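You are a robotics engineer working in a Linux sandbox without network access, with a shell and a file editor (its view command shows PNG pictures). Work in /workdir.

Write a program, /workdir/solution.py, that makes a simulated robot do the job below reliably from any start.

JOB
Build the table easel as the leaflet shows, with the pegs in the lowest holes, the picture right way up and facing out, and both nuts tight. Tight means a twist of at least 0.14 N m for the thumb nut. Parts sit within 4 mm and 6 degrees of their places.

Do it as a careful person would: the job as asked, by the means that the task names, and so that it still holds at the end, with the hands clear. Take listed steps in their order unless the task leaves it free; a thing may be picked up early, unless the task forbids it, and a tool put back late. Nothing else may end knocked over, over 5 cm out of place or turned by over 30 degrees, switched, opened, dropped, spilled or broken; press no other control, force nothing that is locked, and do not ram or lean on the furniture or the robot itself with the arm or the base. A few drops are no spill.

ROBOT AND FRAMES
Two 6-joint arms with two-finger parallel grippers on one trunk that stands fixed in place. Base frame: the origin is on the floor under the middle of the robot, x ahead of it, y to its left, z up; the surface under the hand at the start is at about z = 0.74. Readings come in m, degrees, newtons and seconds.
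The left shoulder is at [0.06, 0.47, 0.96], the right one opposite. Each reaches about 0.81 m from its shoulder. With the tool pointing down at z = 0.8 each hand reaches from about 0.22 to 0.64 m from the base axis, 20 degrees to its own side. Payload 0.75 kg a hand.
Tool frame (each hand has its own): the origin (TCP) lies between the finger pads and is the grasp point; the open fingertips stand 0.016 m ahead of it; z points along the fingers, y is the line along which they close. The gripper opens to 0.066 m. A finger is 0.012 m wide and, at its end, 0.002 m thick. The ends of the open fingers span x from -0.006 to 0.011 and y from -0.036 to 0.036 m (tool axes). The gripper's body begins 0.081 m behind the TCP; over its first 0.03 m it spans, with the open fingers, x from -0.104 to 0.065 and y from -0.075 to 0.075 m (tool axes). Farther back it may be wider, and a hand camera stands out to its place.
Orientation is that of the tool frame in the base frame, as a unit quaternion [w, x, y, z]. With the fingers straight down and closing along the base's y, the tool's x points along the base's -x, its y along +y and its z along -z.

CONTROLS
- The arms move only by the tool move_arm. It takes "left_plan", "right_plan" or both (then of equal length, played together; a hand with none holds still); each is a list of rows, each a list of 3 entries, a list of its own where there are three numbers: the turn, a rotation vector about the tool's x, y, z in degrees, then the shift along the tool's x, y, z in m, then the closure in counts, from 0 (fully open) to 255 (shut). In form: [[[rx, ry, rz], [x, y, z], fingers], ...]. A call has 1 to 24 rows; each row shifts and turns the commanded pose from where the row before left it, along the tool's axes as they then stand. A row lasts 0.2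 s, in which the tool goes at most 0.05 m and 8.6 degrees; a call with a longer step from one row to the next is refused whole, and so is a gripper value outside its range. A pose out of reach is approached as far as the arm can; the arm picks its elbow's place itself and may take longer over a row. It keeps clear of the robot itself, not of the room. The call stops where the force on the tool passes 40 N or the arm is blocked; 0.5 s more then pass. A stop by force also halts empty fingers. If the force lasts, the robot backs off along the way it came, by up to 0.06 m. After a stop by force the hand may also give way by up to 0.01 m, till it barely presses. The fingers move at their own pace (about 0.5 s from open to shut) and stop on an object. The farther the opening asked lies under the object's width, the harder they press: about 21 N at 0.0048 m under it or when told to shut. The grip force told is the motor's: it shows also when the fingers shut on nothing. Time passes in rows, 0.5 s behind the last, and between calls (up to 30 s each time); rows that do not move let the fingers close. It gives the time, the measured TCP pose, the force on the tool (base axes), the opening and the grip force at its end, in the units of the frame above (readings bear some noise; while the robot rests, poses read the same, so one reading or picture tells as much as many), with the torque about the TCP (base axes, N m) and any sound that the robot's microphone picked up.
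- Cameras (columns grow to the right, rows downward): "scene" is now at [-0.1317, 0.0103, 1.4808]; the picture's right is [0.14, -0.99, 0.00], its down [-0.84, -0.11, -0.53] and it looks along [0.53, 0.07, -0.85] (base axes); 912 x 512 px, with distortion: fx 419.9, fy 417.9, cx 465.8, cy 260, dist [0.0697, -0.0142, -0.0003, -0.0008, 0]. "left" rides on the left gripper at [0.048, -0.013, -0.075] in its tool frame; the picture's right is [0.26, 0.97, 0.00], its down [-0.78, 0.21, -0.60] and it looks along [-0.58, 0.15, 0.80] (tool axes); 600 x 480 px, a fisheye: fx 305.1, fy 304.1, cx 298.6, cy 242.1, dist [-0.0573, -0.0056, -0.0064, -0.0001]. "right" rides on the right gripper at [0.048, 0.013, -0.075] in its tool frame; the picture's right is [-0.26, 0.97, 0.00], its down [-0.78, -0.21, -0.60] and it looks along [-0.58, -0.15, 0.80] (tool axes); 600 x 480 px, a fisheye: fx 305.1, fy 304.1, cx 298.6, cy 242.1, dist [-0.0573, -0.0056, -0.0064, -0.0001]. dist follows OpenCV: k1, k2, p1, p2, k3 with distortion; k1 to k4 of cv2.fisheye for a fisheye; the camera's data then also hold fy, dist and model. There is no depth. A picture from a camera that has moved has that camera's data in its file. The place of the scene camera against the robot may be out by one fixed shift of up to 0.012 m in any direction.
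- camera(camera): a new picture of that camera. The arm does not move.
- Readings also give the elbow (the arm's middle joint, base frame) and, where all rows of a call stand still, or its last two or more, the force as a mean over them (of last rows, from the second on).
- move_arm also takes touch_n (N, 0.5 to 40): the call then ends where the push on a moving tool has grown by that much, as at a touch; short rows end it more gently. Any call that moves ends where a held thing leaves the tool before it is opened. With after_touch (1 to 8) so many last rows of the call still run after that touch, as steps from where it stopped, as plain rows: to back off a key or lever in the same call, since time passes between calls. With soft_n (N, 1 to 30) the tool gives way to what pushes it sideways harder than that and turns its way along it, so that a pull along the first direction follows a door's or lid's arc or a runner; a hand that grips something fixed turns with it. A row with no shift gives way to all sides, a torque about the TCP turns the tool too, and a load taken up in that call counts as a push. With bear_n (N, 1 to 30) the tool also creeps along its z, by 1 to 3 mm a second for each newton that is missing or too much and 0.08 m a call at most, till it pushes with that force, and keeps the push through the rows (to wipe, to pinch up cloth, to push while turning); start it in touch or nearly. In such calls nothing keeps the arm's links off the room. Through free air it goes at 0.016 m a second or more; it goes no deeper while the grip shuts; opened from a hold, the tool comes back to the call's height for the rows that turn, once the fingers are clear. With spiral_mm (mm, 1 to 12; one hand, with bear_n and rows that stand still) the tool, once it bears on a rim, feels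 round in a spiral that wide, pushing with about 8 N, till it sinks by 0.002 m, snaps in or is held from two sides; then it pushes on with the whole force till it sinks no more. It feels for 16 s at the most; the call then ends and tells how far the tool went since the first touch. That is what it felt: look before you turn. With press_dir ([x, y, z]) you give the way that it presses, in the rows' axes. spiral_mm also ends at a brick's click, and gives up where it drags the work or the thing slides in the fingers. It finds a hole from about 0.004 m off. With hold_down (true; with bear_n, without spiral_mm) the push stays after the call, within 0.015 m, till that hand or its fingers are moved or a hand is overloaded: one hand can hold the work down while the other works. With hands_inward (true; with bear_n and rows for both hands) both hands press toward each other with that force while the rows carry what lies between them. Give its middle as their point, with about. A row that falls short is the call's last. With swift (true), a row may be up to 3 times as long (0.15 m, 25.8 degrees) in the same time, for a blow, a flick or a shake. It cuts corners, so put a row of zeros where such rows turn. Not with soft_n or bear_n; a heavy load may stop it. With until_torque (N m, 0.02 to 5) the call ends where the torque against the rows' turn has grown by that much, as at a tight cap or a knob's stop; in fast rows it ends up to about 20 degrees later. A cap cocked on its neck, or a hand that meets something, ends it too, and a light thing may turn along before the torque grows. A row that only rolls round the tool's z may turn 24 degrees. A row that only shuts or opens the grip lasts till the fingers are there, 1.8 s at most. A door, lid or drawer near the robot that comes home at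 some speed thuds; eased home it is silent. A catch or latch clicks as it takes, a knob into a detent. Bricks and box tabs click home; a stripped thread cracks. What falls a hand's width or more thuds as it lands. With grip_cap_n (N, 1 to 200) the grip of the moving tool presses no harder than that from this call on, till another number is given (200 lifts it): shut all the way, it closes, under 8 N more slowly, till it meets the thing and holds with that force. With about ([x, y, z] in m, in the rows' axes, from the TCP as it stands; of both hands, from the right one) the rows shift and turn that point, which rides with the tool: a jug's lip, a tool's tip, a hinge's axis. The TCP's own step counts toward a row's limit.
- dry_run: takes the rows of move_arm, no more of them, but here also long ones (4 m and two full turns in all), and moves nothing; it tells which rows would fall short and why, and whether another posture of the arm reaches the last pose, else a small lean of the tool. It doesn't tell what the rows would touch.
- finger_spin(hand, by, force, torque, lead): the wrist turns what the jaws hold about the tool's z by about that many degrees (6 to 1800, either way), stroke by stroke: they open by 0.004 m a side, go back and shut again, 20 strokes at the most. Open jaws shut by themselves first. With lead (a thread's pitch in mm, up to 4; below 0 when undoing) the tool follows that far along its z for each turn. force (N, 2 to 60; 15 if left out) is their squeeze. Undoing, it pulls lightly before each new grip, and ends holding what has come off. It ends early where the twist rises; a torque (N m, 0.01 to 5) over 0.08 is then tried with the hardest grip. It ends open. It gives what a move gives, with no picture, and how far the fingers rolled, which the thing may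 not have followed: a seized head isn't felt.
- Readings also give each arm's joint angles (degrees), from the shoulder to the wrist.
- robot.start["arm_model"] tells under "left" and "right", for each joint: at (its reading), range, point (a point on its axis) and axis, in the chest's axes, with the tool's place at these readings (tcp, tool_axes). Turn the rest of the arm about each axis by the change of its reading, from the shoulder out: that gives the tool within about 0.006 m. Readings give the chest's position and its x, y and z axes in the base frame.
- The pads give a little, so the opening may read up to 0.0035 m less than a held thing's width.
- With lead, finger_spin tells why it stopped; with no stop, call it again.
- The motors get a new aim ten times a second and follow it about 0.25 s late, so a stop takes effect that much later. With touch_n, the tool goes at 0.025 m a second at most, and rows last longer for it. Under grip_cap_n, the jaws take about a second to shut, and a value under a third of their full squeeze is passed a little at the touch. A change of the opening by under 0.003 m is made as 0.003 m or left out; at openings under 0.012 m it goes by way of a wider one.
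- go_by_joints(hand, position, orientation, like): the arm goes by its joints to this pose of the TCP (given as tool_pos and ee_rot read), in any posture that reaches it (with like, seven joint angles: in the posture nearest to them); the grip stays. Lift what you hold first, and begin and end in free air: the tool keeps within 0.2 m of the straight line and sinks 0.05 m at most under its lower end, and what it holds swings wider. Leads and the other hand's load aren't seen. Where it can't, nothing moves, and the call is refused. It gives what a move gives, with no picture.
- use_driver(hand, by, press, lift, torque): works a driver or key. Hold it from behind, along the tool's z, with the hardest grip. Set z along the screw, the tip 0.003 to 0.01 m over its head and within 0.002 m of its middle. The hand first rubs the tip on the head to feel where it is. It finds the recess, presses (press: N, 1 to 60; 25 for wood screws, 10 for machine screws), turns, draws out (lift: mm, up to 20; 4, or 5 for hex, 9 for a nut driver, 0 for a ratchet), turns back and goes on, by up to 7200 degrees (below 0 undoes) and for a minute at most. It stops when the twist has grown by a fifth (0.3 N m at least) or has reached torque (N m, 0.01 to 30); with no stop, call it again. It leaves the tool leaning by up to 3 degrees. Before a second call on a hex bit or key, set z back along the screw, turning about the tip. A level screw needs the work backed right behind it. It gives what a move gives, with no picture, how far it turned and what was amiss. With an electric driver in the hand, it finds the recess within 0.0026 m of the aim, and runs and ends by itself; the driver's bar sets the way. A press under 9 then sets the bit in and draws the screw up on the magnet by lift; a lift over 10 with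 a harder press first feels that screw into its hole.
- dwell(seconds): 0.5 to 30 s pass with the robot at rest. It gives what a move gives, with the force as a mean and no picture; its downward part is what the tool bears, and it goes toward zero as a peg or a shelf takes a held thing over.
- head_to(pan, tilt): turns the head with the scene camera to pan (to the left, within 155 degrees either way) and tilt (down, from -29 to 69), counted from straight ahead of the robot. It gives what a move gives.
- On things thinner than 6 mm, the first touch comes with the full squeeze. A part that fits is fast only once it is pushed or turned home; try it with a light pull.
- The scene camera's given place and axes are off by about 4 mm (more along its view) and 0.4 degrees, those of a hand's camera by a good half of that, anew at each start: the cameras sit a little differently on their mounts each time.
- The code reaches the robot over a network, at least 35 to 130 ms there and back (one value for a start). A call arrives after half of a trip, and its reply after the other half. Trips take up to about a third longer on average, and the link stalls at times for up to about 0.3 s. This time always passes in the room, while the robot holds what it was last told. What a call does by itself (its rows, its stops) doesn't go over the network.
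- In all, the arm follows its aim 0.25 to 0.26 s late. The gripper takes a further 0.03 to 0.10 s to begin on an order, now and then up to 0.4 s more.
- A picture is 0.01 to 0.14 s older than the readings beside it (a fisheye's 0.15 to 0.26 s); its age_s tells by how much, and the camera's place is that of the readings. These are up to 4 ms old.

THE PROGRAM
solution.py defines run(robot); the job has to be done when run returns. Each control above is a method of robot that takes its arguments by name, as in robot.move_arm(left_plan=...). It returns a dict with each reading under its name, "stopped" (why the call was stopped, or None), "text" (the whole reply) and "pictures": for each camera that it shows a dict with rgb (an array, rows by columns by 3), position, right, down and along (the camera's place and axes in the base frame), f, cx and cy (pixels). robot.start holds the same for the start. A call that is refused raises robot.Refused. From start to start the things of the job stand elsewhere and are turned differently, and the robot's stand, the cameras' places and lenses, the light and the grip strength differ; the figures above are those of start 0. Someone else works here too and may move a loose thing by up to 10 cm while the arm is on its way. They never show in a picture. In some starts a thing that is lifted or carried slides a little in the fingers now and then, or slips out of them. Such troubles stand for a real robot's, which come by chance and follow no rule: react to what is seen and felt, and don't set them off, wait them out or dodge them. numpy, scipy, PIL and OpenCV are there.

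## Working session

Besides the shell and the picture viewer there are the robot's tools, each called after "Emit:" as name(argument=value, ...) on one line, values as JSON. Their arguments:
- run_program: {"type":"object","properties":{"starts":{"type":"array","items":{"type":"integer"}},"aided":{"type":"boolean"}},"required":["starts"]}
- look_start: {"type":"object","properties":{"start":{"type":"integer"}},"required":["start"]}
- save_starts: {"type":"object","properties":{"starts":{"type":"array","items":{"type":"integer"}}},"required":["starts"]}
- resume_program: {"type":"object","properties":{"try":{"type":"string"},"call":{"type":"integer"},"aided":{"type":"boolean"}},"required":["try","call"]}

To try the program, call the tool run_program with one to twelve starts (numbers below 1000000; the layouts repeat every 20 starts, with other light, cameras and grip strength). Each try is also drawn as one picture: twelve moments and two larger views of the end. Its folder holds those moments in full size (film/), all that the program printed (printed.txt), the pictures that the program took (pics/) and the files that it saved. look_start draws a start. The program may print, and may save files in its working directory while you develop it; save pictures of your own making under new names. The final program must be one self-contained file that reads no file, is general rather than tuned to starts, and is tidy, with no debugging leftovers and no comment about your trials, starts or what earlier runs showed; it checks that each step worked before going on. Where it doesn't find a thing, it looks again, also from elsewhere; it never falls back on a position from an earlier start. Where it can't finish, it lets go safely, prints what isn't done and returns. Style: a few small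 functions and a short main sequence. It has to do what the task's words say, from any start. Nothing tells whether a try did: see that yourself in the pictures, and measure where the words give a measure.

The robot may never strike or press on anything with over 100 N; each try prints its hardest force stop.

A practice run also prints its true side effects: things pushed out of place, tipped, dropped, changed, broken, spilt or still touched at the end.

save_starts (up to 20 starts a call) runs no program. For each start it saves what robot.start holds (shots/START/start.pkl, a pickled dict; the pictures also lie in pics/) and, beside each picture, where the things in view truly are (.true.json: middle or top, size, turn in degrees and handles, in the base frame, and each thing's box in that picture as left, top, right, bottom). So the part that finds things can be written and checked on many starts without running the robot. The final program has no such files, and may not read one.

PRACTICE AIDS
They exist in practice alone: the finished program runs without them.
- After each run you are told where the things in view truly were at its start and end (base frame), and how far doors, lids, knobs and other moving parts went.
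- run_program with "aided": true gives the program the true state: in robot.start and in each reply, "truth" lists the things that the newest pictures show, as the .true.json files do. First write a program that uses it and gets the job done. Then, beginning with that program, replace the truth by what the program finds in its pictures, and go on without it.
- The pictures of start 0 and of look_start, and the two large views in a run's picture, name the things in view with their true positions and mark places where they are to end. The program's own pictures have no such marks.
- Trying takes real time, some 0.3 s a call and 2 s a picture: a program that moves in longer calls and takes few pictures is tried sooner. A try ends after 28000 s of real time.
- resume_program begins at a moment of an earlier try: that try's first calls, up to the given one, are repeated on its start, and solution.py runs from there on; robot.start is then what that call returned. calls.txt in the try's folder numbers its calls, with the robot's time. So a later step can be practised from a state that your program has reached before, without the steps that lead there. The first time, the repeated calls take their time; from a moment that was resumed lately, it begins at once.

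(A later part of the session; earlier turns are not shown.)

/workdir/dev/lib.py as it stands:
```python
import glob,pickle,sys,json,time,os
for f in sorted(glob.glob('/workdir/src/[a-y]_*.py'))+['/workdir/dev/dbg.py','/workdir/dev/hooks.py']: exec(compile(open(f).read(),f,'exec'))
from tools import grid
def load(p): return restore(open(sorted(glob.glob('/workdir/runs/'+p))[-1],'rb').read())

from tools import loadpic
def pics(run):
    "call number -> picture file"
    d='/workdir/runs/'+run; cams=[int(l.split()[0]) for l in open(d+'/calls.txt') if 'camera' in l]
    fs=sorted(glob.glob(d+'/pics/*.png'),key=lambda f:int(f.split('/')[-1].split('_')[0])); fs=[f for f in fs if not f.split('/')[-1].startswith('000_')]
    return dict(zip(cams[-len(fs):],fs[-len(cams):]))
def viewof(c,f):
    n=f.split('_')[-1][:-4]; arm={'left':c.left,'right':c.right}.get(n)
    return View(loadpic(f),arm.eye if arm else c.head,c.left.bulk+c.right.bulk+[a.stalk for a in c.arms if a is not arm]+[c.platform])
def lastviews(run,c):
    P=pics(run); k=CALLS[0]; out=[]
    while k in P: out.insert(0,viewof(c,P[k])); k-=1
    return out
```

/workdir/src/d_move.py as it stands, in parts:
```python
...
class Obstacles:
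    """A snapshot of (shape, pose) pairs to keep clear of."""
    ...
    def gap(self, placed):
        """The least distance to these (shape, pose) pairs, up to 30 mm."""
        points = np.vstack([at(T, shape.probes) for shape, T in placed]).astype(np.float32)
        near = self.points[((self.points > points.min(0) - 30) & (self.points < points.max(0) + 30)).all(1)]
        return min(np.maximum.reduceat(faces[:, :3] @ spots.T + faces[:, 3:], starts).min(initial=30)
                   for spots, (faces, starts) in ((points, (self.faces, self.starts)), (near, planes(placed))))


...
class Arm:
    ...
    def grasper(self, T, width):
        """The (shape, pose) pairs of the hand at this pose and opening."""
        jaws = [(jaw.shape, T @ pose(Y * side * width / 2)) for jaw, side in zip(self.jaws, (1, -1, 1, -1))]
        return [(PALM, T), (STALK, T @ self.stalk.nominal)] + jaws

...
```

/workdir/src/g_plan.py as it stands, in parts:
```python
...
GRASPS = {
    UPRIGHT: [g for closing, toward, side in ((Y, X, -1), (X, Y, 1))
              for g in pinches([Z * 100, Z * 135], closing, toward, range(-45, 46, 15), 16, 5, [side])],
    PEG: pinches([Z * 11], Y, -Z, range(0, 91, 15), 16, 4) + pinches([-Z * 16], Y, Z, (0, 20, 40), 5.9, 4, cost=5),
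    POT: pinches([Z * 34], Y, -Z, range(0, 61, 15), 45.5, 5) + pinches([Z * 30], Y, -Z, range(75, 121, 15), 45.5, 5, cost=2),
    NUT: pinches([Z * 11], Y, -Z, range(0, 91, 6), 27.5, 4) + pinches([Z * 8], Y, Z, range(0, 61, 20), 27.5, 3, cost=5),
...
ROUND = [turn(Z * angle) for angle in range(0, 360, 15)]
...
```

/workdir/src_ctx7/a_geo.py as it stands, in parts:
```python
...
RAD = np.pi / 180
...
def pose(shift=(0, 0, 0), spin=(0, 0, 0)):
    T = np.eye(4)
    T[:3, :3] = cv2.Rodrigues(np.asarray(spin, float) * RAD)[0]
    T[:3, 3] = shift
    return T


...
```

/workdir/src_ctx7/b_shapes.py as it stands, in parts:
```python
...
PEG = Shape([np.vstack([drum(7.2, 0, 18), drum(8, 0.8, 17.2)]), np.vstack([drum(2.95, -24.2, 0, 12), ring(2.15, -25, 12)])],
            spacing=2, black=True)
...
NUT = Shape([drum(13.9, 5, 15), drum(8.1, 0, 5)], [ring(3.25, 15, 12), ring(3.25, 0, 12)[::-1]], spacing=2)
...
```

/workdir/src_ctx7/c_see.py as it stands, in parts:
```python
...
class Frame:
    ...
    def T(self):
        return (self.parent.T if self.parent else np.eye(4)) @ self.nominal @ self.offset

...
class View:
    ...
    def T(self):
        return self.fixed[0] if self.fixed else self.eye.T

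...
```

```bash
cd /workdir/dev; export OMP_NUM_THREADS=1; cat z23.py; python z23.py 030_start12 030_start18 030_start10 030_start19 2>&1 | cut -c1-220 | head -120
```

```text
import re,sys
for run in sys.argv[1:]:
    print('#####',run); s=''
    for l in open('/workdir/runs/%s/log.txt'%run):
        if 'swing' in l or 'TROUBLE' in l and s: print(l.strip()[:90])
        m=re.search(r'regrip 200 .* h (\S+) base \[(.*)\]',l)
        if m: s='h %s base %s:'%(m[1],' '.join('%.0f'%float(x) for x in m[2].split()))
        m=re.search(r'felt (\S+) idle (\S+) w (\S+) \[(.*?)\] \[(.*?)\]',l)
        if m:
            if s.endswith(':'): s+=' idle %s '%m[2]
            e=[float(x) for x in m[4].split()]
            s+=' (%+.2f w%s lag%.1f d%.0f)'%(float(m[1])+float(m[2]),m[3],float(m[5].split()[2]),(e[0]**2+e[1]**2)**.5)
        if 'stroke True' in l: print('  ',s)
##### 030_start12
[889 1424s] swing right 67.5 lean 54
   h 1.06 base 42 -4 -1: idle 0.16  (-0.10 w26.9 lag-0.2 d1) (-0.03 w26.9 lag-0.2 d1) (+0.12 w26.9 lag0.1 d0)
   h 0.84 base 42 -5 -1: idle 0.09  (+0.08 w25.1 lag0.1 d1) (+0.09 w25.1 lag0.0 d1) (-0.01 w25.1 lag0.1 d0)
   h 0.65 base 42 -5 -1: idle 0.06  (-0.11 w26.9 lag-0.0 d0) (-0.07 w26.9 lag0.0 d0) (+0.01 w26.9 lag0.3 d1)
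   h 0.50 base 42 -5 -1: idle 0.02  (+0.04 w25.1 lag0.3 d1) (-0.10 w25.1 lag-0.1 d1) (-0.01 w25.1 lag0.0 d0)
   h 0.34 base 42 -4 -1: idle 0.05  (+0.00 w26.9 lag0.2 d1) (-0.13 w26.9 lag-0.0 d1) (-0.16 w26.9 lag0.2 d1)
   h 0.12 base 42 -4 -1: idle -0.11  (-0.04 w25.1 lag0.0 d1) (-0.08 w25.1 lag0.1 d1) (-0.05 w25.1 lag0.0 d0)
   h 0.02 base 42 -4 -1: idle 0.14  (+0.08 w25.1 lag0.3 d2) (+0.41 w25.3 lag1.1 d1)
   h -0.01 base 42 -4 -1: idle 0.13  (+0.05 w26.9 lag0.5 d2) (+0.30 w25.3 lag0.8 d0) (+0.31 w26.2 lag0.8 d6)
[1387 2040s] TROUBLE the base is not where it was
[1407 2077s] swing right 82.5 lean 60
   h 0.34 base 53 8 -8: idle -0.06  (+0.32 w25.5 lag0.8 d1)
   h -0.01 base 53 7 -8: idle -0.02  (+0.27 w25.1 lag0.8 d1)
[1505 2205s] swing left 75.0 lean 66
   h 1.02 base 54 8 -9: idle -0.08  (-0.04 w26.7 lag0.4 d1) (-0.20 w26.7 lag-0.1 d1) (+0.01 w26.7 lag0.1 d1) (+0.15 w26.7 lag0.0 d1)
   h 0.75 base 54 8 -9: idle -0.25  (-0.08 w26.9 lag0.2 d1) (-0.18 w26.7 lag-0.1 d2) (+0.19 w26.7 lag0.1 d1)
##### 030_start18
[832 1339s] swing right 97.5 lean 54
   h 1.00 base 31 -0 -0: idle 0.10  (-0.07 w25.2 lag0.1 d1) (-0.07 w25.2 lag-0.3 d1) (+0.09 w25.2 lag-0.1 d1) (+0.05 w25.2 lag0.2 d2) (+0.15 w25.2 lag0.1 d2)
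   h 0.69 base 31 -1 -0: idle -0.00  (+0.01 w25.2 lag0.1 d1) (+0.07 w25.2 lag-0.1 d0) (-0.09 w25.2 lag-0.3 d1) (-0.02 w25.2 lag0.1 d1) (+0.08 w25.2 lag0.1 d1)
   h 0.52 base 31 -0 -0: idle 0.15  (-0.08 w25.2 lag0.1 d0) (-0.06 w25.2 lag0.2 d0) (+0.00 w25.2 lag-0.0 d0) (+0.00 w25.2 lag0.4 d1) (+0.05 w25.2 lag0.6 d1)
   h 0.26 base 31 -0 -0: idle 0.07  (+0.38 w25.2 lag1.1 d3)
   h 0.19 base 32 1 -2: idle 0.05  (+0.41 w25.2 lag1.2 d2)
[1225 1901s] swing left 67.5 lean 66
   h 1.06 base 36 2 -1: idle 0.09  (+0.11 w25.2 lag0.3 d1) (-0.02 w25.2 lag0.3 d1) (+0.02 w25.2 lag0.5 d1)
   h 0.95 base 36 2 -1: idle 0.10  (+0.07 w27.0 lag0.2 d1) (-0.15 w27.0 lag-0.1 d1) (+0.00 w27.0 lag0.2 d1)
   h 0.68 base 36 2 -1: idle 0.15  (+0.24 w25.2 lag0.4 d1) (-0.04 w25.2 lag-0.0 d1) (+0.25 w25.2 lag0.4 d2)
   h 0.47 base 36 1 -2: idle -0.10  (+0.19 w27.0 lag0.2 d0)
   h 0.36 base 36 2 -1: idle -0.00  (+0.23 w25.2 lag0.6 d0)
##### 030_start10
[796 1309s] swing right 90.0 lean 54
   h 1.03 base 52 -3 4: idle 0.06  (-0.12 w25.0 lag0.4 d1) (-0.03 w25.0 lag0.3 d0) (+0.00 w25.0 lag0.2 d1) (+0.10 w25.0 lag0.2 d1)
   h 0.69 base 52 -3 4: idle -0.01  (+0.15 w25.0 lag0.4 d1) (+0.07 w25.0 lag0.5 d1) (+0.13 w25.0 lag0.2 d2) (+0.14 w25.0 lag0.4 d2)
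   h 0.38 base 52 -4 4: idle 0.11  (-0.06 w25.0 lag0.4 d1) (-0.11 w25.0 lag0.1 d1) (-0.04 w25.0 lag0.2 d1) (-0.08 w25.0 lag0.2 d1)
   h 0.18 base 52 -3 4: idle 0.07  (-0.02 w25.0 lag0.3 d0) (+0.14 w25.0 lag0.5 d2) (+0.27 w26.1 lag0.8 d1)
   h 0.03 base 51 -4 4: idle 0.06  (+0.33 w26.3 lag1.0 d2)
[1205 1903s] swing left 135.0 lean 48
   h 0.86 base 49 -5 3: idle 0.03  (+0.37 w25.6 lag1.1 d1)
   h 0.65 base 49 -5 3: idle 0.06  (+0.26 w25.4 lag0.8 d1)
##### 030_start19
[870 1505s] swing right 127.5 lean 42
   h 0.77 base 34 0 1: idle 0.06  (-0.06 w25.2 lag0.1 d1) (-0.11 w25.2 lag0.2 d0) (-0.04 w25.2 lag0.1 d1) (-0.01 w25.2 lag-0.1 d1) (-0.04 w25.2 lag-0.1 d1) (+0.00 w25.2 lag0.1 d2)
[1096 1903s] TROUBLE the right arm fell short: stopped in row 3 (right hand): the held thi
[1116 1940s] swing right 150.0 lean 42
   h 0.42 base 20 0 -3: idle 0.11  (+0.00 w25.5 lag0.6 d0) (+0.30 w25.5 lag1.2 d2) (+0.11 w27.3 lag0.3 d1) (+0.26 w25.5 lag0.7 d1) (+0.10 w27.3 lag0.3 d0) (+0.26 w25.2 lag0.5 d2) (+0.15 w25.5 lag-0.1 d4)
[1177 2031s] TROUBLE the right arm fell short: stopped in row 3 (right hand): the held thi
[1197 2067s] swing right 142.5 lean 36
   h 0.13 base 11 8 -4: idle 0.09  (+0.17 w27.3 lag1.0 d1) (+0.18 w25.2 lag1.0 d2) (+0.12 w26.9 lag0.7 d1) (+0.19 w25.2 lag0.7 d1) (+0.08 w26.2 lag0.2 d2) (+0.18 w23.4 lag0.6 d6) (+0.03 w22.0 lag0.2 d8)
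   h 0.19 base 10 7 -4: idle 0.06  (+0.18 w26.9 lag0.8 d2) (+0.16 w25.2 lag0.7 d2) (+0.07 w27.3 lag0.7 d3) (+0.14 w25.2 lag0.4 d2) (-0.05 w25.5 lag0.2 d2) (+0.08 w22.7 lag0.0 d6) (+0.08 w21.7 lag-0.1 d8)
[1259 2158s] TROUBLE the right arm fell short: stopped in row 1 (right hand): the held thi
[1280 2201s] swing right 150.0 lean 30
   h 0.08 base -10 16 -7: idle -0.01  (+0.31 w26.6 lag1.0 d2)
   h 0.13 base -10 16 -7: idle -0.02  (+0.22 w26.9 lag1.2 d1)
[1573 2514s] TROUBLE it does not go in
[1827 2768s] TROUBLE it does not go in
[1927 2949s] swing left 142.5 lean 30
   h 0.82 base -11 16 -7: idle -0.04  (+0.26 w25.5 lag0.7 d1)
   h 0.67 base -11 16 -7: idle 0.06  (+0.25 w25.5 lag0.9 d1)
[2169 3388s] TROUBLE there is no room to push
```

```bash
cd /workdir/runs; grep -h '\] plan' 030_start*/log.txt | sed 's/array//g; s/\[[0-9]* [0-9]*s\] plan //; s/  */ /g' | awk '{n=gsub(/left|right/,"&"); if(n>1) print}' | cut -c1-200; echo; grep -c '\] plan' 030_start*/log.txt; grep TROUBLE 030_start*/log.txt | sed 's/.*TROUBLE//' | sort | uniq -c | sort -rn
```

```text
up0 22.985281480139413 [('left', ([ -4., 0., 132.]), ([-0.9, 0. , -0.5])), ('right', ([ 4., 0., 98.]), ([ 0.9, 0. , -0.5]))]
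ledge 28.982027398743064 [('right', ([-10., 15., 6.]), ([ 0., 0., -1.])), ('left', ([-10., 87., 8.]), ([ 0. , -1. , -0.3]))]
up0 22.819538050205722 [('left', ([ -4., 0., 131.]), ([-0.7, 0. , -0.7])), ('right', ([ 4., 0., 98.]), ([ 0.9, 0. , -0.5]))]
ledge 28.561424388060324 [('right', ([-10., 0., 6.]), ([ 0., 0., -1.])), ('left', ([-10., 87., 8.]), ([ 0. , -1. , -0.3]))]
clamp 27.652545790003217 [('right', ([-8., 15., 4.]), ([ 0., 0., -1.])), ('left', ([-8., 72., 6.]), ([ 0. , -1. , -0.3]))]
nut0 25.74903312534573 [('left', ([0., 0., 7.]), ([ 0., 0., -1.])), ('right', ([-3., 3., 11.]), ([-0.7, 0.7, -0. ]))]
up0 22.909184861035826 [('left', ([ -4., 0., 131.]), ([-0.7, 0. , -0.7])), ('right', ([ 4., 0., 98.]), ([ 0.9, 0. , -0.5]))]
ledge 33.32729705751298 [('right', ([-10., 15., 6.]), ([ 0., 0., -1.])), ('left', ([-10., 87., 8.]), ([ 0. , -1. , -0.3]))]
rail 27.16282732114984 [('right', ([0., 2., 4.]), ([ 0. , 0.5, -0.9])), ('left', ([ 0., 67., 6.]), ([ 0. , -1. , 0.3]))]
nut0 25.442508134174712 [('left', ([0., 0., 7.]), ([ 0., 0., -1.])), ('right', ([-4., 0., 11.]), ([-1. , 0. , -0.1]))]
up0 22.836896665333796 [('left', ([ -4., 0., 132.]), ([-0.9, 0. , -0.5])), ('right', ([ 4., 0., 98.]), ([ 0.9, 0. , -0.5]))]
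ledge 28.811505816974872 [('right', ([-10., 0., 6.]), ([ 0., 0., -1.])), ('left', ([-10., 87., 8.]), ([ 0. , -1. , -0.3]))]
rail 31.41355752310727 [('right', ([ 0., 70., 4.]), ([ 0., 0., -1.])), ('left', ([ -0., -67., 6.]), ([0. , 1. , 0.3]))]
nut0 24.512763617639997 [('left', ([0., 0., 7.]), ([ 0., 0., -1.])), ('right', ([ 4., 1., 11.]), ([ 1. , 0.3, -0.1]))]
peg0 33.60643766045616 [('left', ([-4., 0., 11.]), ([-1., 0., -0.])), ('right', ([-0., 1., 7.]), ([-0.1, 0.2, -1. ]))]
peg0 26.14351322751604 [('left', ([-6., -0., 12.]), ([-1. , -0. , 0.1])), ('right', ([-0., 1., 7.]), ([-0.1, 0.2, -1. ]))]
ledge 29.93628276576271 [('right', ([-11., 0., 7.]), ([-0.1, 0. , -1. ])), ('left', ([-10., 27., 8.]), ([ 0. , -1. , -0.3]))]
peg0 37.70846532694752 [('left', ([ 4., -0., 11.]), ([ 1., -0., -0.])), ('right', ([0., 0., 7.]), ([ 0., 0., -1.]))]
up0 22.68547223344536 [('left', ([-4., 0., 98.]), ([-0.9, 0. , -0.5])), ('right', ([ 5., 0., 134.]), ([ 1. , 0. , -0.3]))]
peg0 35.08685821574485 [('left', ([-4., 0., 11.]), ([-1., 0., -0.])), ('right', ([-0., 1., 7.]), ([-0.1, 0.2, -1. ]))]
up0 23.074941277449867 [('left', ([ -4., 0., 131.]), ([-0.7, 0. , -0.7])), ('right', ([ 4., 0., 98.]), ([ 0.9, 0. , -0.5]))]
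ledge 29.71223703276236 [('right', ([-10., 0., 6.]), ([ 0., 0., -1.])), ('left', ([-10., 87., 8.]), ([ 0. , -1. , -0.3]))]
rail 27.103262028965695 [('right', ([0., 1., 4.]), ([ 0. , 0.5, -0.9])), ('left', ([ 0., 67., 6.]), ([ 0. , -1. , 0.3]))]
nut0 25.29629691189449 [('left', ([0., 0., 7.]), ([ 0., 0., -1.])), ('right', ([-2., 3., 11.]), ([-0.5, 0.9, -0. ]))]

030_start10/log.txt:13
030_start11/log.txt:6
030_start12/log.txt:13
030_start16/log.txt:12
030_start18/log.txt:13
030_start19/log.txt:16
030_start4/log.txt:6
030_start6/log.txt:5
030_start8/log.txt:4
030_start9/log.txt:11
     14  it is not to be found
      8  no grasp serves
      5  it cannot be put down
      4  the fingers do not get at it
      3  it is not where it was
      2  the right arm fell short: stopped in row 3 (right hand): the held thing left the tool; the commanded pose is now the measured one
      2  the left arm does not reach
      2  the base is not where it was
      2  it does not go in
      2  it cannot be put in as it is held
      2  it binds
      1  there is no room to push
      1  the right arm fell short: stopped in row 5 (right hand): the held thing left the tool; the commanded pose is now the measured one
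      1  the right arm fell short: stopped in row 1 (right hand): the held thing left the tool; the commanded pose is now the measured one
      1  the left arm fell short: stopped in row 9 (left hand): the held thing left the tool; the commanded pose is now the measured one
      1  the left arm fell short: stopped in row 6 (left hand): the arm was blocked; the commanded pose is now the measured one
      1  it has turned in the fingers
```

```bash
cd /workdir/dev; cat z20.py z21.py z16.py dbg.py | head -120; cat ../layouts.txt | head -24 | cut -c1-260
```

```text
from lib import *
c=load('030_start8/snap_*_up1.pkl')
print(six(c.board.T),[a.bias for a in c.arms])
B0=c.board.nominal.copy(); cur=c.board.T[:3,3].copy()
leans=np.arange(0,91,7.5)
G=pinches([Z*11],Y,-Z,leans,16,4)
for xb,yb in ((339,50),(339,0),(339,-50),(389,50),(389,-50),(439,0),(439,-50),(489,0),(489,-50)):
    c.board.nominal=pose((xb-cur[0],yb-cur[1],0))@B0
    print(xb,yb,' '*8,' '.join('%5.0f'%l for l in leans))
    def row(arm,part,T,way):
        ob=c.obstacles(None,part); return np.array([best_turn(arm,ob,PEG,g,T,way)[0] for g in G]).reshape(-1,2)
    def show(n,r):
        for k in (0,1): print('   %-10s'%n,k,' '.join('%5.1f'%v if v<99 else '    -' for v in r[:,k]))
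    for k in (0,1): show('pick%d'%k,row(c.left,c.pegs[k],c.pegs[k].T,c.pegs[k].T[:3,2]*32))
    goal=seats(c)[c.pegs[0]].pose(0)
    show('L->right',row(c.left,c.pegs[0],goal,goal[:3,2]*40))
    show('R->right',row(c.right,c.pegs[0],goal,goal[:3,2]*40))
from lib import *
for run in ('030_start8','030_start19'):
    c=load(run+'/snap_*_up1.pkl')
    part=c.pegs[0]; goal=seats(c)[part].pose(0); ob=c.obstacles(None,part); arm=c.left
    print('way',way_out(ob,part), six(inv(c.board.T)@part.T))
    for g in GRASPS[PEG][6:14]:
        out=[]
        for T,way in ((part.T,way_out(ob,part)),(c.pegs[1].T,way_out(ob,part)),(goal,goal[:3,2]*40)):
            if T is not goal and norm(T-part.T)>1: o=c.obstacles(None,c.pegs[1])
            else: o=ob
            cost,S=best_turn(arm,o,PEG,g,T,way)
            if S is None: out.append('-'); continue
            tool=T@S@g.T; P=[arm.solve(P) for P in (tool, tool @ pose(-Z * 35), pose(way / 2) @ tool, pose(way) @ tool)]
            out.append('%.1f slack %.1f bulk %s jaws %.1f z%s'%(cost,min(map(slack,P)),np.array([o.gap(arm.body(q,25)[:3]) for q in P]).round(),min(o.gap(arm.body(q,25)[3:]) for q in P),tool[:3,2].round(1)))
        print(g.T[:3,2].round(1),g.T[:3,0].round(1),' | '.join(out))
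exec(open('lib.py').read())
import re
def pre(run,k0):
    c=restore(open('/workdir/runs/%s/pre_%04d.pkl'%(run,k0),'rb').read()); arms,groups=c.extra
    P_=pics(run); return c,[viewof(c,P_[k0+1+j]) for j in range(len(arms))],groups
for run in sys.argv[1:]:
    k1=int(glob.glob('/workdir/runs/%s/snap_*_survey.pkl'%run)[0].split('_')[-2])
    pres=sorted(p for p in (int(f[-8:-4]) for f in glob.glob('/workdir/runs/%s/pre_*.pkl'%run)) if p<k1)
    V=[]
    for k0 in pres[-6:]:
        c,views,groups=pre(run,k0)
        for g in groups: refit(views,g[0],c.scene,g[1])
        fit(views,c.scene,c.scene); V+=[v.fix() for v in views]
    print(run,[a.name for a in c.extra[0]],[l.strip() for l in open('/workdir/runs/%s/log.txt'%run) if 'locate ledge' in l][:1])
    t=time.time(); centre=(-100,-265,0); V.sort(key=lambda view:-unit(at(inv(view.T)@c.board.T,centre))[2])
    locate(c,c.ledge,V[:4],centre,70); print('  %.1fs'%(time.time()-t))
    orient_canvas(c,V)
import pickle, time, base64, zlib
np.set_printoptions(precision=2,suppress=True,linewidth=220)
def reset(): Frame.every,Frame.error,Frame.cov=[],np.zeros(0),np.zeros((0,0))
def overlay(view,bodies,scene,s=2,crop=None):
    im=cv2.resize(np.ascontiguousarray(view.picture['rgb'][:,:,::-1]),None,fx=s,fy=s,interpolation=cv2.INTER_CUBIC)
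    for b,k in view.edges(bodies,scene).items():
        px,n,_,_=view.predict(b,k); m,c=view.nearest_edges(px,n,2); lit=m*0+1
        for u,ok,l in zip(px,(abs(m)<1)&(c>0),lit): cv2.circle(im,tuple(int(x) for x in np.round(((u+.5)*s-.5)*4)),3,(255,60,0) if ok else (0,0,255) if l else (0,200,0),-1,cv2.LINE_AA,2)
    return im[::-1,::-1] if view.picture.get('model')=='fisheye' else im
def names(c):
    d={c.board:'board',c.base:'base',c.clamp:'clamp',c.canvas:'canvas',c.ledge:'ledge',c.rail:'rail',c.pot:'pot'}
    for k in (0,1):
        d.update({c.uprights[k]:'up%d'%k,c.pegs[k]:'peg%d'%k,c.nuts[k]:'nut%d'%k})
        for a in c.arms: d[a.jaws[k]]=a.name[0]+'f%d'%k
    return d
def tell(c,r): n=names(c); return ' '.join('%s %.2f/%d'%(n[b],*v) for b,v in r.items() if v[1])
def six(T): return np.r_[T[:3,3],spin_of(T)]
def sigma(f): return np.sqrt(np.diag(Frame.cov)[f.slot])
== 0 [0.339, 0.05, 0.764] -90.0 [0.8, 0.32, 0.049]
   blue dipper pot    [0.106, 0.276, 0.772] 108.0 0 [0.047, 0.046, 0.046] 
   blue tray          [0.26, -0.185, 0.752] -90.0 0 [0.1, 0.13, 0.025] 
   canvas clamp bar   [-0.012, -0.265, 0.762] -90.0 0 [0.17, 0.049, 0.02] 
   canvas ledge       [-0.096, -0.265, 0.761] -90.0 0 [0.21, 0.053, 0.025] 
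   easel base         [0.03, 0.0, 0.776] -90.0 0 [0.22, 0.23, 0.054] 
   easel head rail    [0.03, -0.285, 0.76] 92.0 90 [0.16, 0.022, 0.012] 
   easel leaflet      [0.29, 0.271, 0.873] -95.0 0 [0.42, 0.193, 0.265] 
   easel upright      [-0.011, 0.165, 0.769] -90.0 90 [0.016, 0.016, 0.272] 
   easel upright      [-0.011, 0.215, 0.769] -90.0 90 [0.016, 0.016, 0.272] 
   flower canvas      [0.125, -0.265, 0.812] -90.0 0 [0.178, 0.015, 0.127] 
   ledge peg          [0.039, 0.287, 0.777] -90.0 94 [0.016, 0.016, 0.043] 
   ledge peg          [0.039, 0.343, 0.777] -90.0 94 [0.016, 0.016, 0.043] 
   thumb nut          [-0.024, 0.269, 0.756] 177.0 0 [0.028, 0.028, 0.015] 
   thumb nut          [-0.014, 0.364, 0.756] 87.0 0 [0.028, 0.028, 0.015] 
== 1 [0.389, -0.05, 0.764] -90.0 [0.8, 0.32, 0.049]
   blue dipper pot    [0.105, 0.397, 0.772] -179.0 0 [0.047, 0.046, 0.046] 
   blue tray          [0.26, -0.185, 0.752] -90.0 0 [0.1, 0.13, 0.025] 
   canvas clamp bar   [-0.012, -0.265, 0.762] -90.0 0 [0.17, 0.049, 0.02] 
   canvas ledge       [-0.096, -0.265, 0.761] -90.0 0 [0.21, 0.053, 0.025] 
   easel base         [0.03, 0.0, 0.776] -90.0 0 [0.22, 0.23, 0.054] 
   easel head rail    [0.06, -0.265, 0.764] -90.0 0 [0.16, 0.022, 0.012] 
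   easel leaflet      [0.293, 0.295, 0.873] -95.0 0 [0.42, 0.193, 0.265] 
   easel upright      [-0.011, 0.165, 0.769] -90.0 90 [0.016, 0.016, 0.272] 
```

```bash
cd /workdir/runs; for r in 030_start*; do grep -B1 '\] gauge' $r/log.txt | grep -v '^--' | paste - - | sed 's/.*peg\([01]\) \([0-9.]*\)\t\[[0-9]* [0-9]*s\]/share \2/' | cut -c1-100; done; echo; grep -h 'stroke False' 030_start*/log.txt | sed 's/.*w \([0-9.]*\).*deg \([0-9.]*\) \[\(.*\)\]/\1 \2 \3/' | awk '{d=sqrt($3*$3+$4*$4); h[int(d*2)/2]++; w[int($1*2)/2]++} END{for(k in h) print "d",k,h[k]; for(k in w) print "w",k,w[k]}' | sort -k1,1 -k2,2n
```

```text
share 0.78 gauge peg0 40 [-0.49 -0.06  5.77] 58
share 0.78 gauge peg1 40 [0.   0.03 1.21] 57
share 0.44 gauge peg0 40 [ 0. -0.  4.] 49
share 0.78 gauge peg1 40 [-0.08 -0.11  1.24] 53
share 0.80 gauge peg0 40 [-0.19 -0.    0.96] 58
share 0.79 gauge peg1 40 [ 0.14 -0.02  1.01] 59
share 0.83 gauge peg0 40 [-0.81 -2.04  8.24] 56
share 0.81 gauge peg1 40 [-0.24  0.01  1.02] 58
share 0.84 gauge peg0 40 [-0.45  0.    6.59] 57
share 0.88 gauge peg1 40 [-0.33  0.9   0.85] 57
share 0.84 gauge peg0 40 [-0.64 -0.15  0.76] 59
share 0.80 gauge peg1 40 [-0.27  0.45  0.99] 60
share 0.44 gauge peg0 40 [-0.  0.  4.] 32
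share 0.77 gauge peg1 40 [-1.01  1.02  1.06] 59
share 0.40 gauge peg0 40 [0. 0. 4.] 39
share 0.84 gauge peg1 40 [-0.53  0.54  1.26] 60
share 0.82 gauge peg0 40 [10.32 -0.62 10.98] 12
share 0.87 gauge peg1 40 [-0.63  0.14  1.17] 60
share 0.66 gauge peg0 40 [-0.94 -0.11 26.34] 54
share 0.84 gauge peg1 40 [ 0.26 -0.04  1.31] 58
share 0.61 gauge peg0 40 [ 0.13 -0.03 -0.82] 23
share 0.83 gauge peg1 40 [-0.51  0.03  1.27] 60
share 0.91 gauge peg0 40 [-1.41 -0.06 14.07] 55
share 0.79 gauge peg1 40 [-0.27 -0.05  0.98] 57
share 0.47 gauge peg0 40 [  1.28  -0.03 -16.94] 49
share 0.73 gauge peg1 40 [-0.01 -0.06  1.18] 61
share 0.73 gauge peg0 40 [-2.41 -0.98 15.8 ] 52
share 0.76 gauge peg1 40 [-0.3   0.07  1.17] 58
share 0.69 gauge peg0 40 [ 2.48 -0.1  -2.4 ] 25
share 0.83 gauge peg1 40 [-0.38  0.03  1.22] 59
share 0.50 gauge peg0 40 [-0.64  0.01 10.39] 39
share 0.77 gauge peg1 40 [-0.91  0.69  1.12] 59
share 0.75 gauge peg0 40 [ 6.34 -1.54 -4.86] 18
share 0.81 gauge peg1 40 [-0.65 -0.38  1.45] 56

d 0 37
d 0.5 105
d 1 109
d 1.5 44
d 2 10
d 2.5 3
w 25.5 238
w 26 4
w 26.5 7
w 27 20
w 27.5 39
```

```bash
cd /workdir/dev; export OMP_NUM_THREADS=1; cat > z24.py <<'E'
from lib import *
c=load('030_start8/snap_*_up1.pkl')
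giver,taker=c.left,c.right
for shape,n in ((PEG,'peg'),(NUT,'nut')):
    out={}
    for first in GRASPS[shape]:
        hands = Obstacles(giver.grasper(first.T, first.width + 12) + giver.grasper(first.T @ pose(-Z * 20), first.width + 12))
        for second in GRASPS[shape][::2]:
            g=max(min(hands.gap(taker.grasper(S@second.T @ pose(-Z * back), second.width + 16)) for back in (0, 20)) for S in ROUND[::2])
            k=(round(np.arccos(-first.T[2,2])/RAD),round(np.arccos(-second.T[2,2])/RAD)); out[k]=max(out.get(k,-9),g)
    A=sorted({k[0] for k in out}); B=sorted({k[1] for k in out})
    print(n,' '.join('%5d'%b for b in B))
    for a in A[::1+(n=='nut')]: print('%3d'%a,' '.join('%5.1f'%out[a,b] for b in B))
E
python z24.py
```

```text
peg     0    15    30    45    60    75    90   140   160   180
  0  -9.0  -9.0  -9.0  -8.9  -3.4   3.6   6.2  16.6  17.5  19.0
 15  -9.0  -9.0  -8.9  -5.1  -1.9   2.5   4.6  14.4  16.9  16.9
 30  -9.0  -8.9  -5.1  -1.9  -1.7  -1.8   3.4  16.5  17.2  16.9
 45  -8.9  -5.1  -1.9  -1.7  -1.5  -1.8   0.7  17.2  17.6  16.5
 60  -4.1  -1.9  -1.7  -1.8  -1.5  -1.7  -1.7  15.8  16.2  16.5
 75   2.5  -1.7  -1.8  -1.8  -1.4  -1.7  -1.8  13.9  14.9  16.6
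 90   5.3   1.5   1.1  -1.4  -1.1  -0.7  -1.2  13.4  15.1  14.4
140  16.6  14.8  15.2  16.2  14.0  14.4  13.2  -1.7  -5.1  -9.0
160  17.5  16.9  15.9  17.0  14.8  15.0  15.1  -5.1  -9.0  -9.0
180  19.0  16.9  16.9  16.5  15.4  16.1  13.2  -9.0  -9.0  -9.0
nut     0     6    12    18    24    30    36    42    48    54    60    66    72    78    84    90   120   140   160   180
  0  -9.0  -9.0  -9.0  -9.0  -9.0  -9.0  -9.0  -9.0  -6.6  -4.3  -2.9  -2.0   0.7   8.1   9.8  10.2  12.6  13.8  13.3  14.8
 12  -9.0  -9.0  -9.0  -9.0  -9.0  -9.0  -9.0  -9.0  -5.1  -2.4  -2.5  -1.6   0.9   8.0   8.4   9.5  13.3  13.5  13.6  14.8
 24  -9.0  -9.0  -9.0  -9.0  -9.0  -9.0  -5.1  -2.4  -2.5  -1.6  -1.8  -1.7  -0.1   2.4   5.1   5.3  10.7  12.3  13.7  14.4
 36  -9.0  -9.0  -9.0  -8.7  -5.1  -2.4  -2.5  -1.6  -1.8  -1.7  -1.7  -1.8  -1.7  -1.8   3.7   4.5   7.6  11.3  13.7  13.7
 48  -8.1  -7.3  -5.1  -2.4  -2.5  -1.6  -1.8  -1.7  -1.7  -1.8  -1.8  -1.8  -1.7  -1.8  -1.7  -1.7   6.5  10.3  11.4  12.9
 60  -4.2  -2.4  -2.5  -1.6  -1.8  -1.7  -1.7  -1.8  -1.8  -1.8  -1.8  -1.8  -1.7  -1.7  -1.7  -1.7   5.5   7.2  10.6  12.5
 72  -1.0  -0.2   0.3  -1.7  -1.7  -1.8  -1.8  -1.8  -1.8  -1.8  -1.7  -1.5  -1.3  -1.3  -1.7  -1.7   3.1   5.2   8.1  11.3
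 84   8.0   6.3   4.4   2.3   2.3   2.5  -1.8  -1.8  -1.7  -1.7  -1.7  -1.7  -1.0  -1.4  -1.8  -1.7  -0.6   2.6   7.1  11.4
120  12.5  12.2  11.3  10.7  10.1   9.2   7.7   6.1   5.4   4.8   4.7   5.3   3.7  -1.4  -1.4  -1.3  -1.7  -1.8  -1.7  -4.2
160  14.6  14.2  14.2  13.7  13.2  13.0  12.9  12.4  12.2  12.4  12.2  10.2   9.8   8.5   7.9   6.3  -1.7  -5.1  -9.0  -9.0
```

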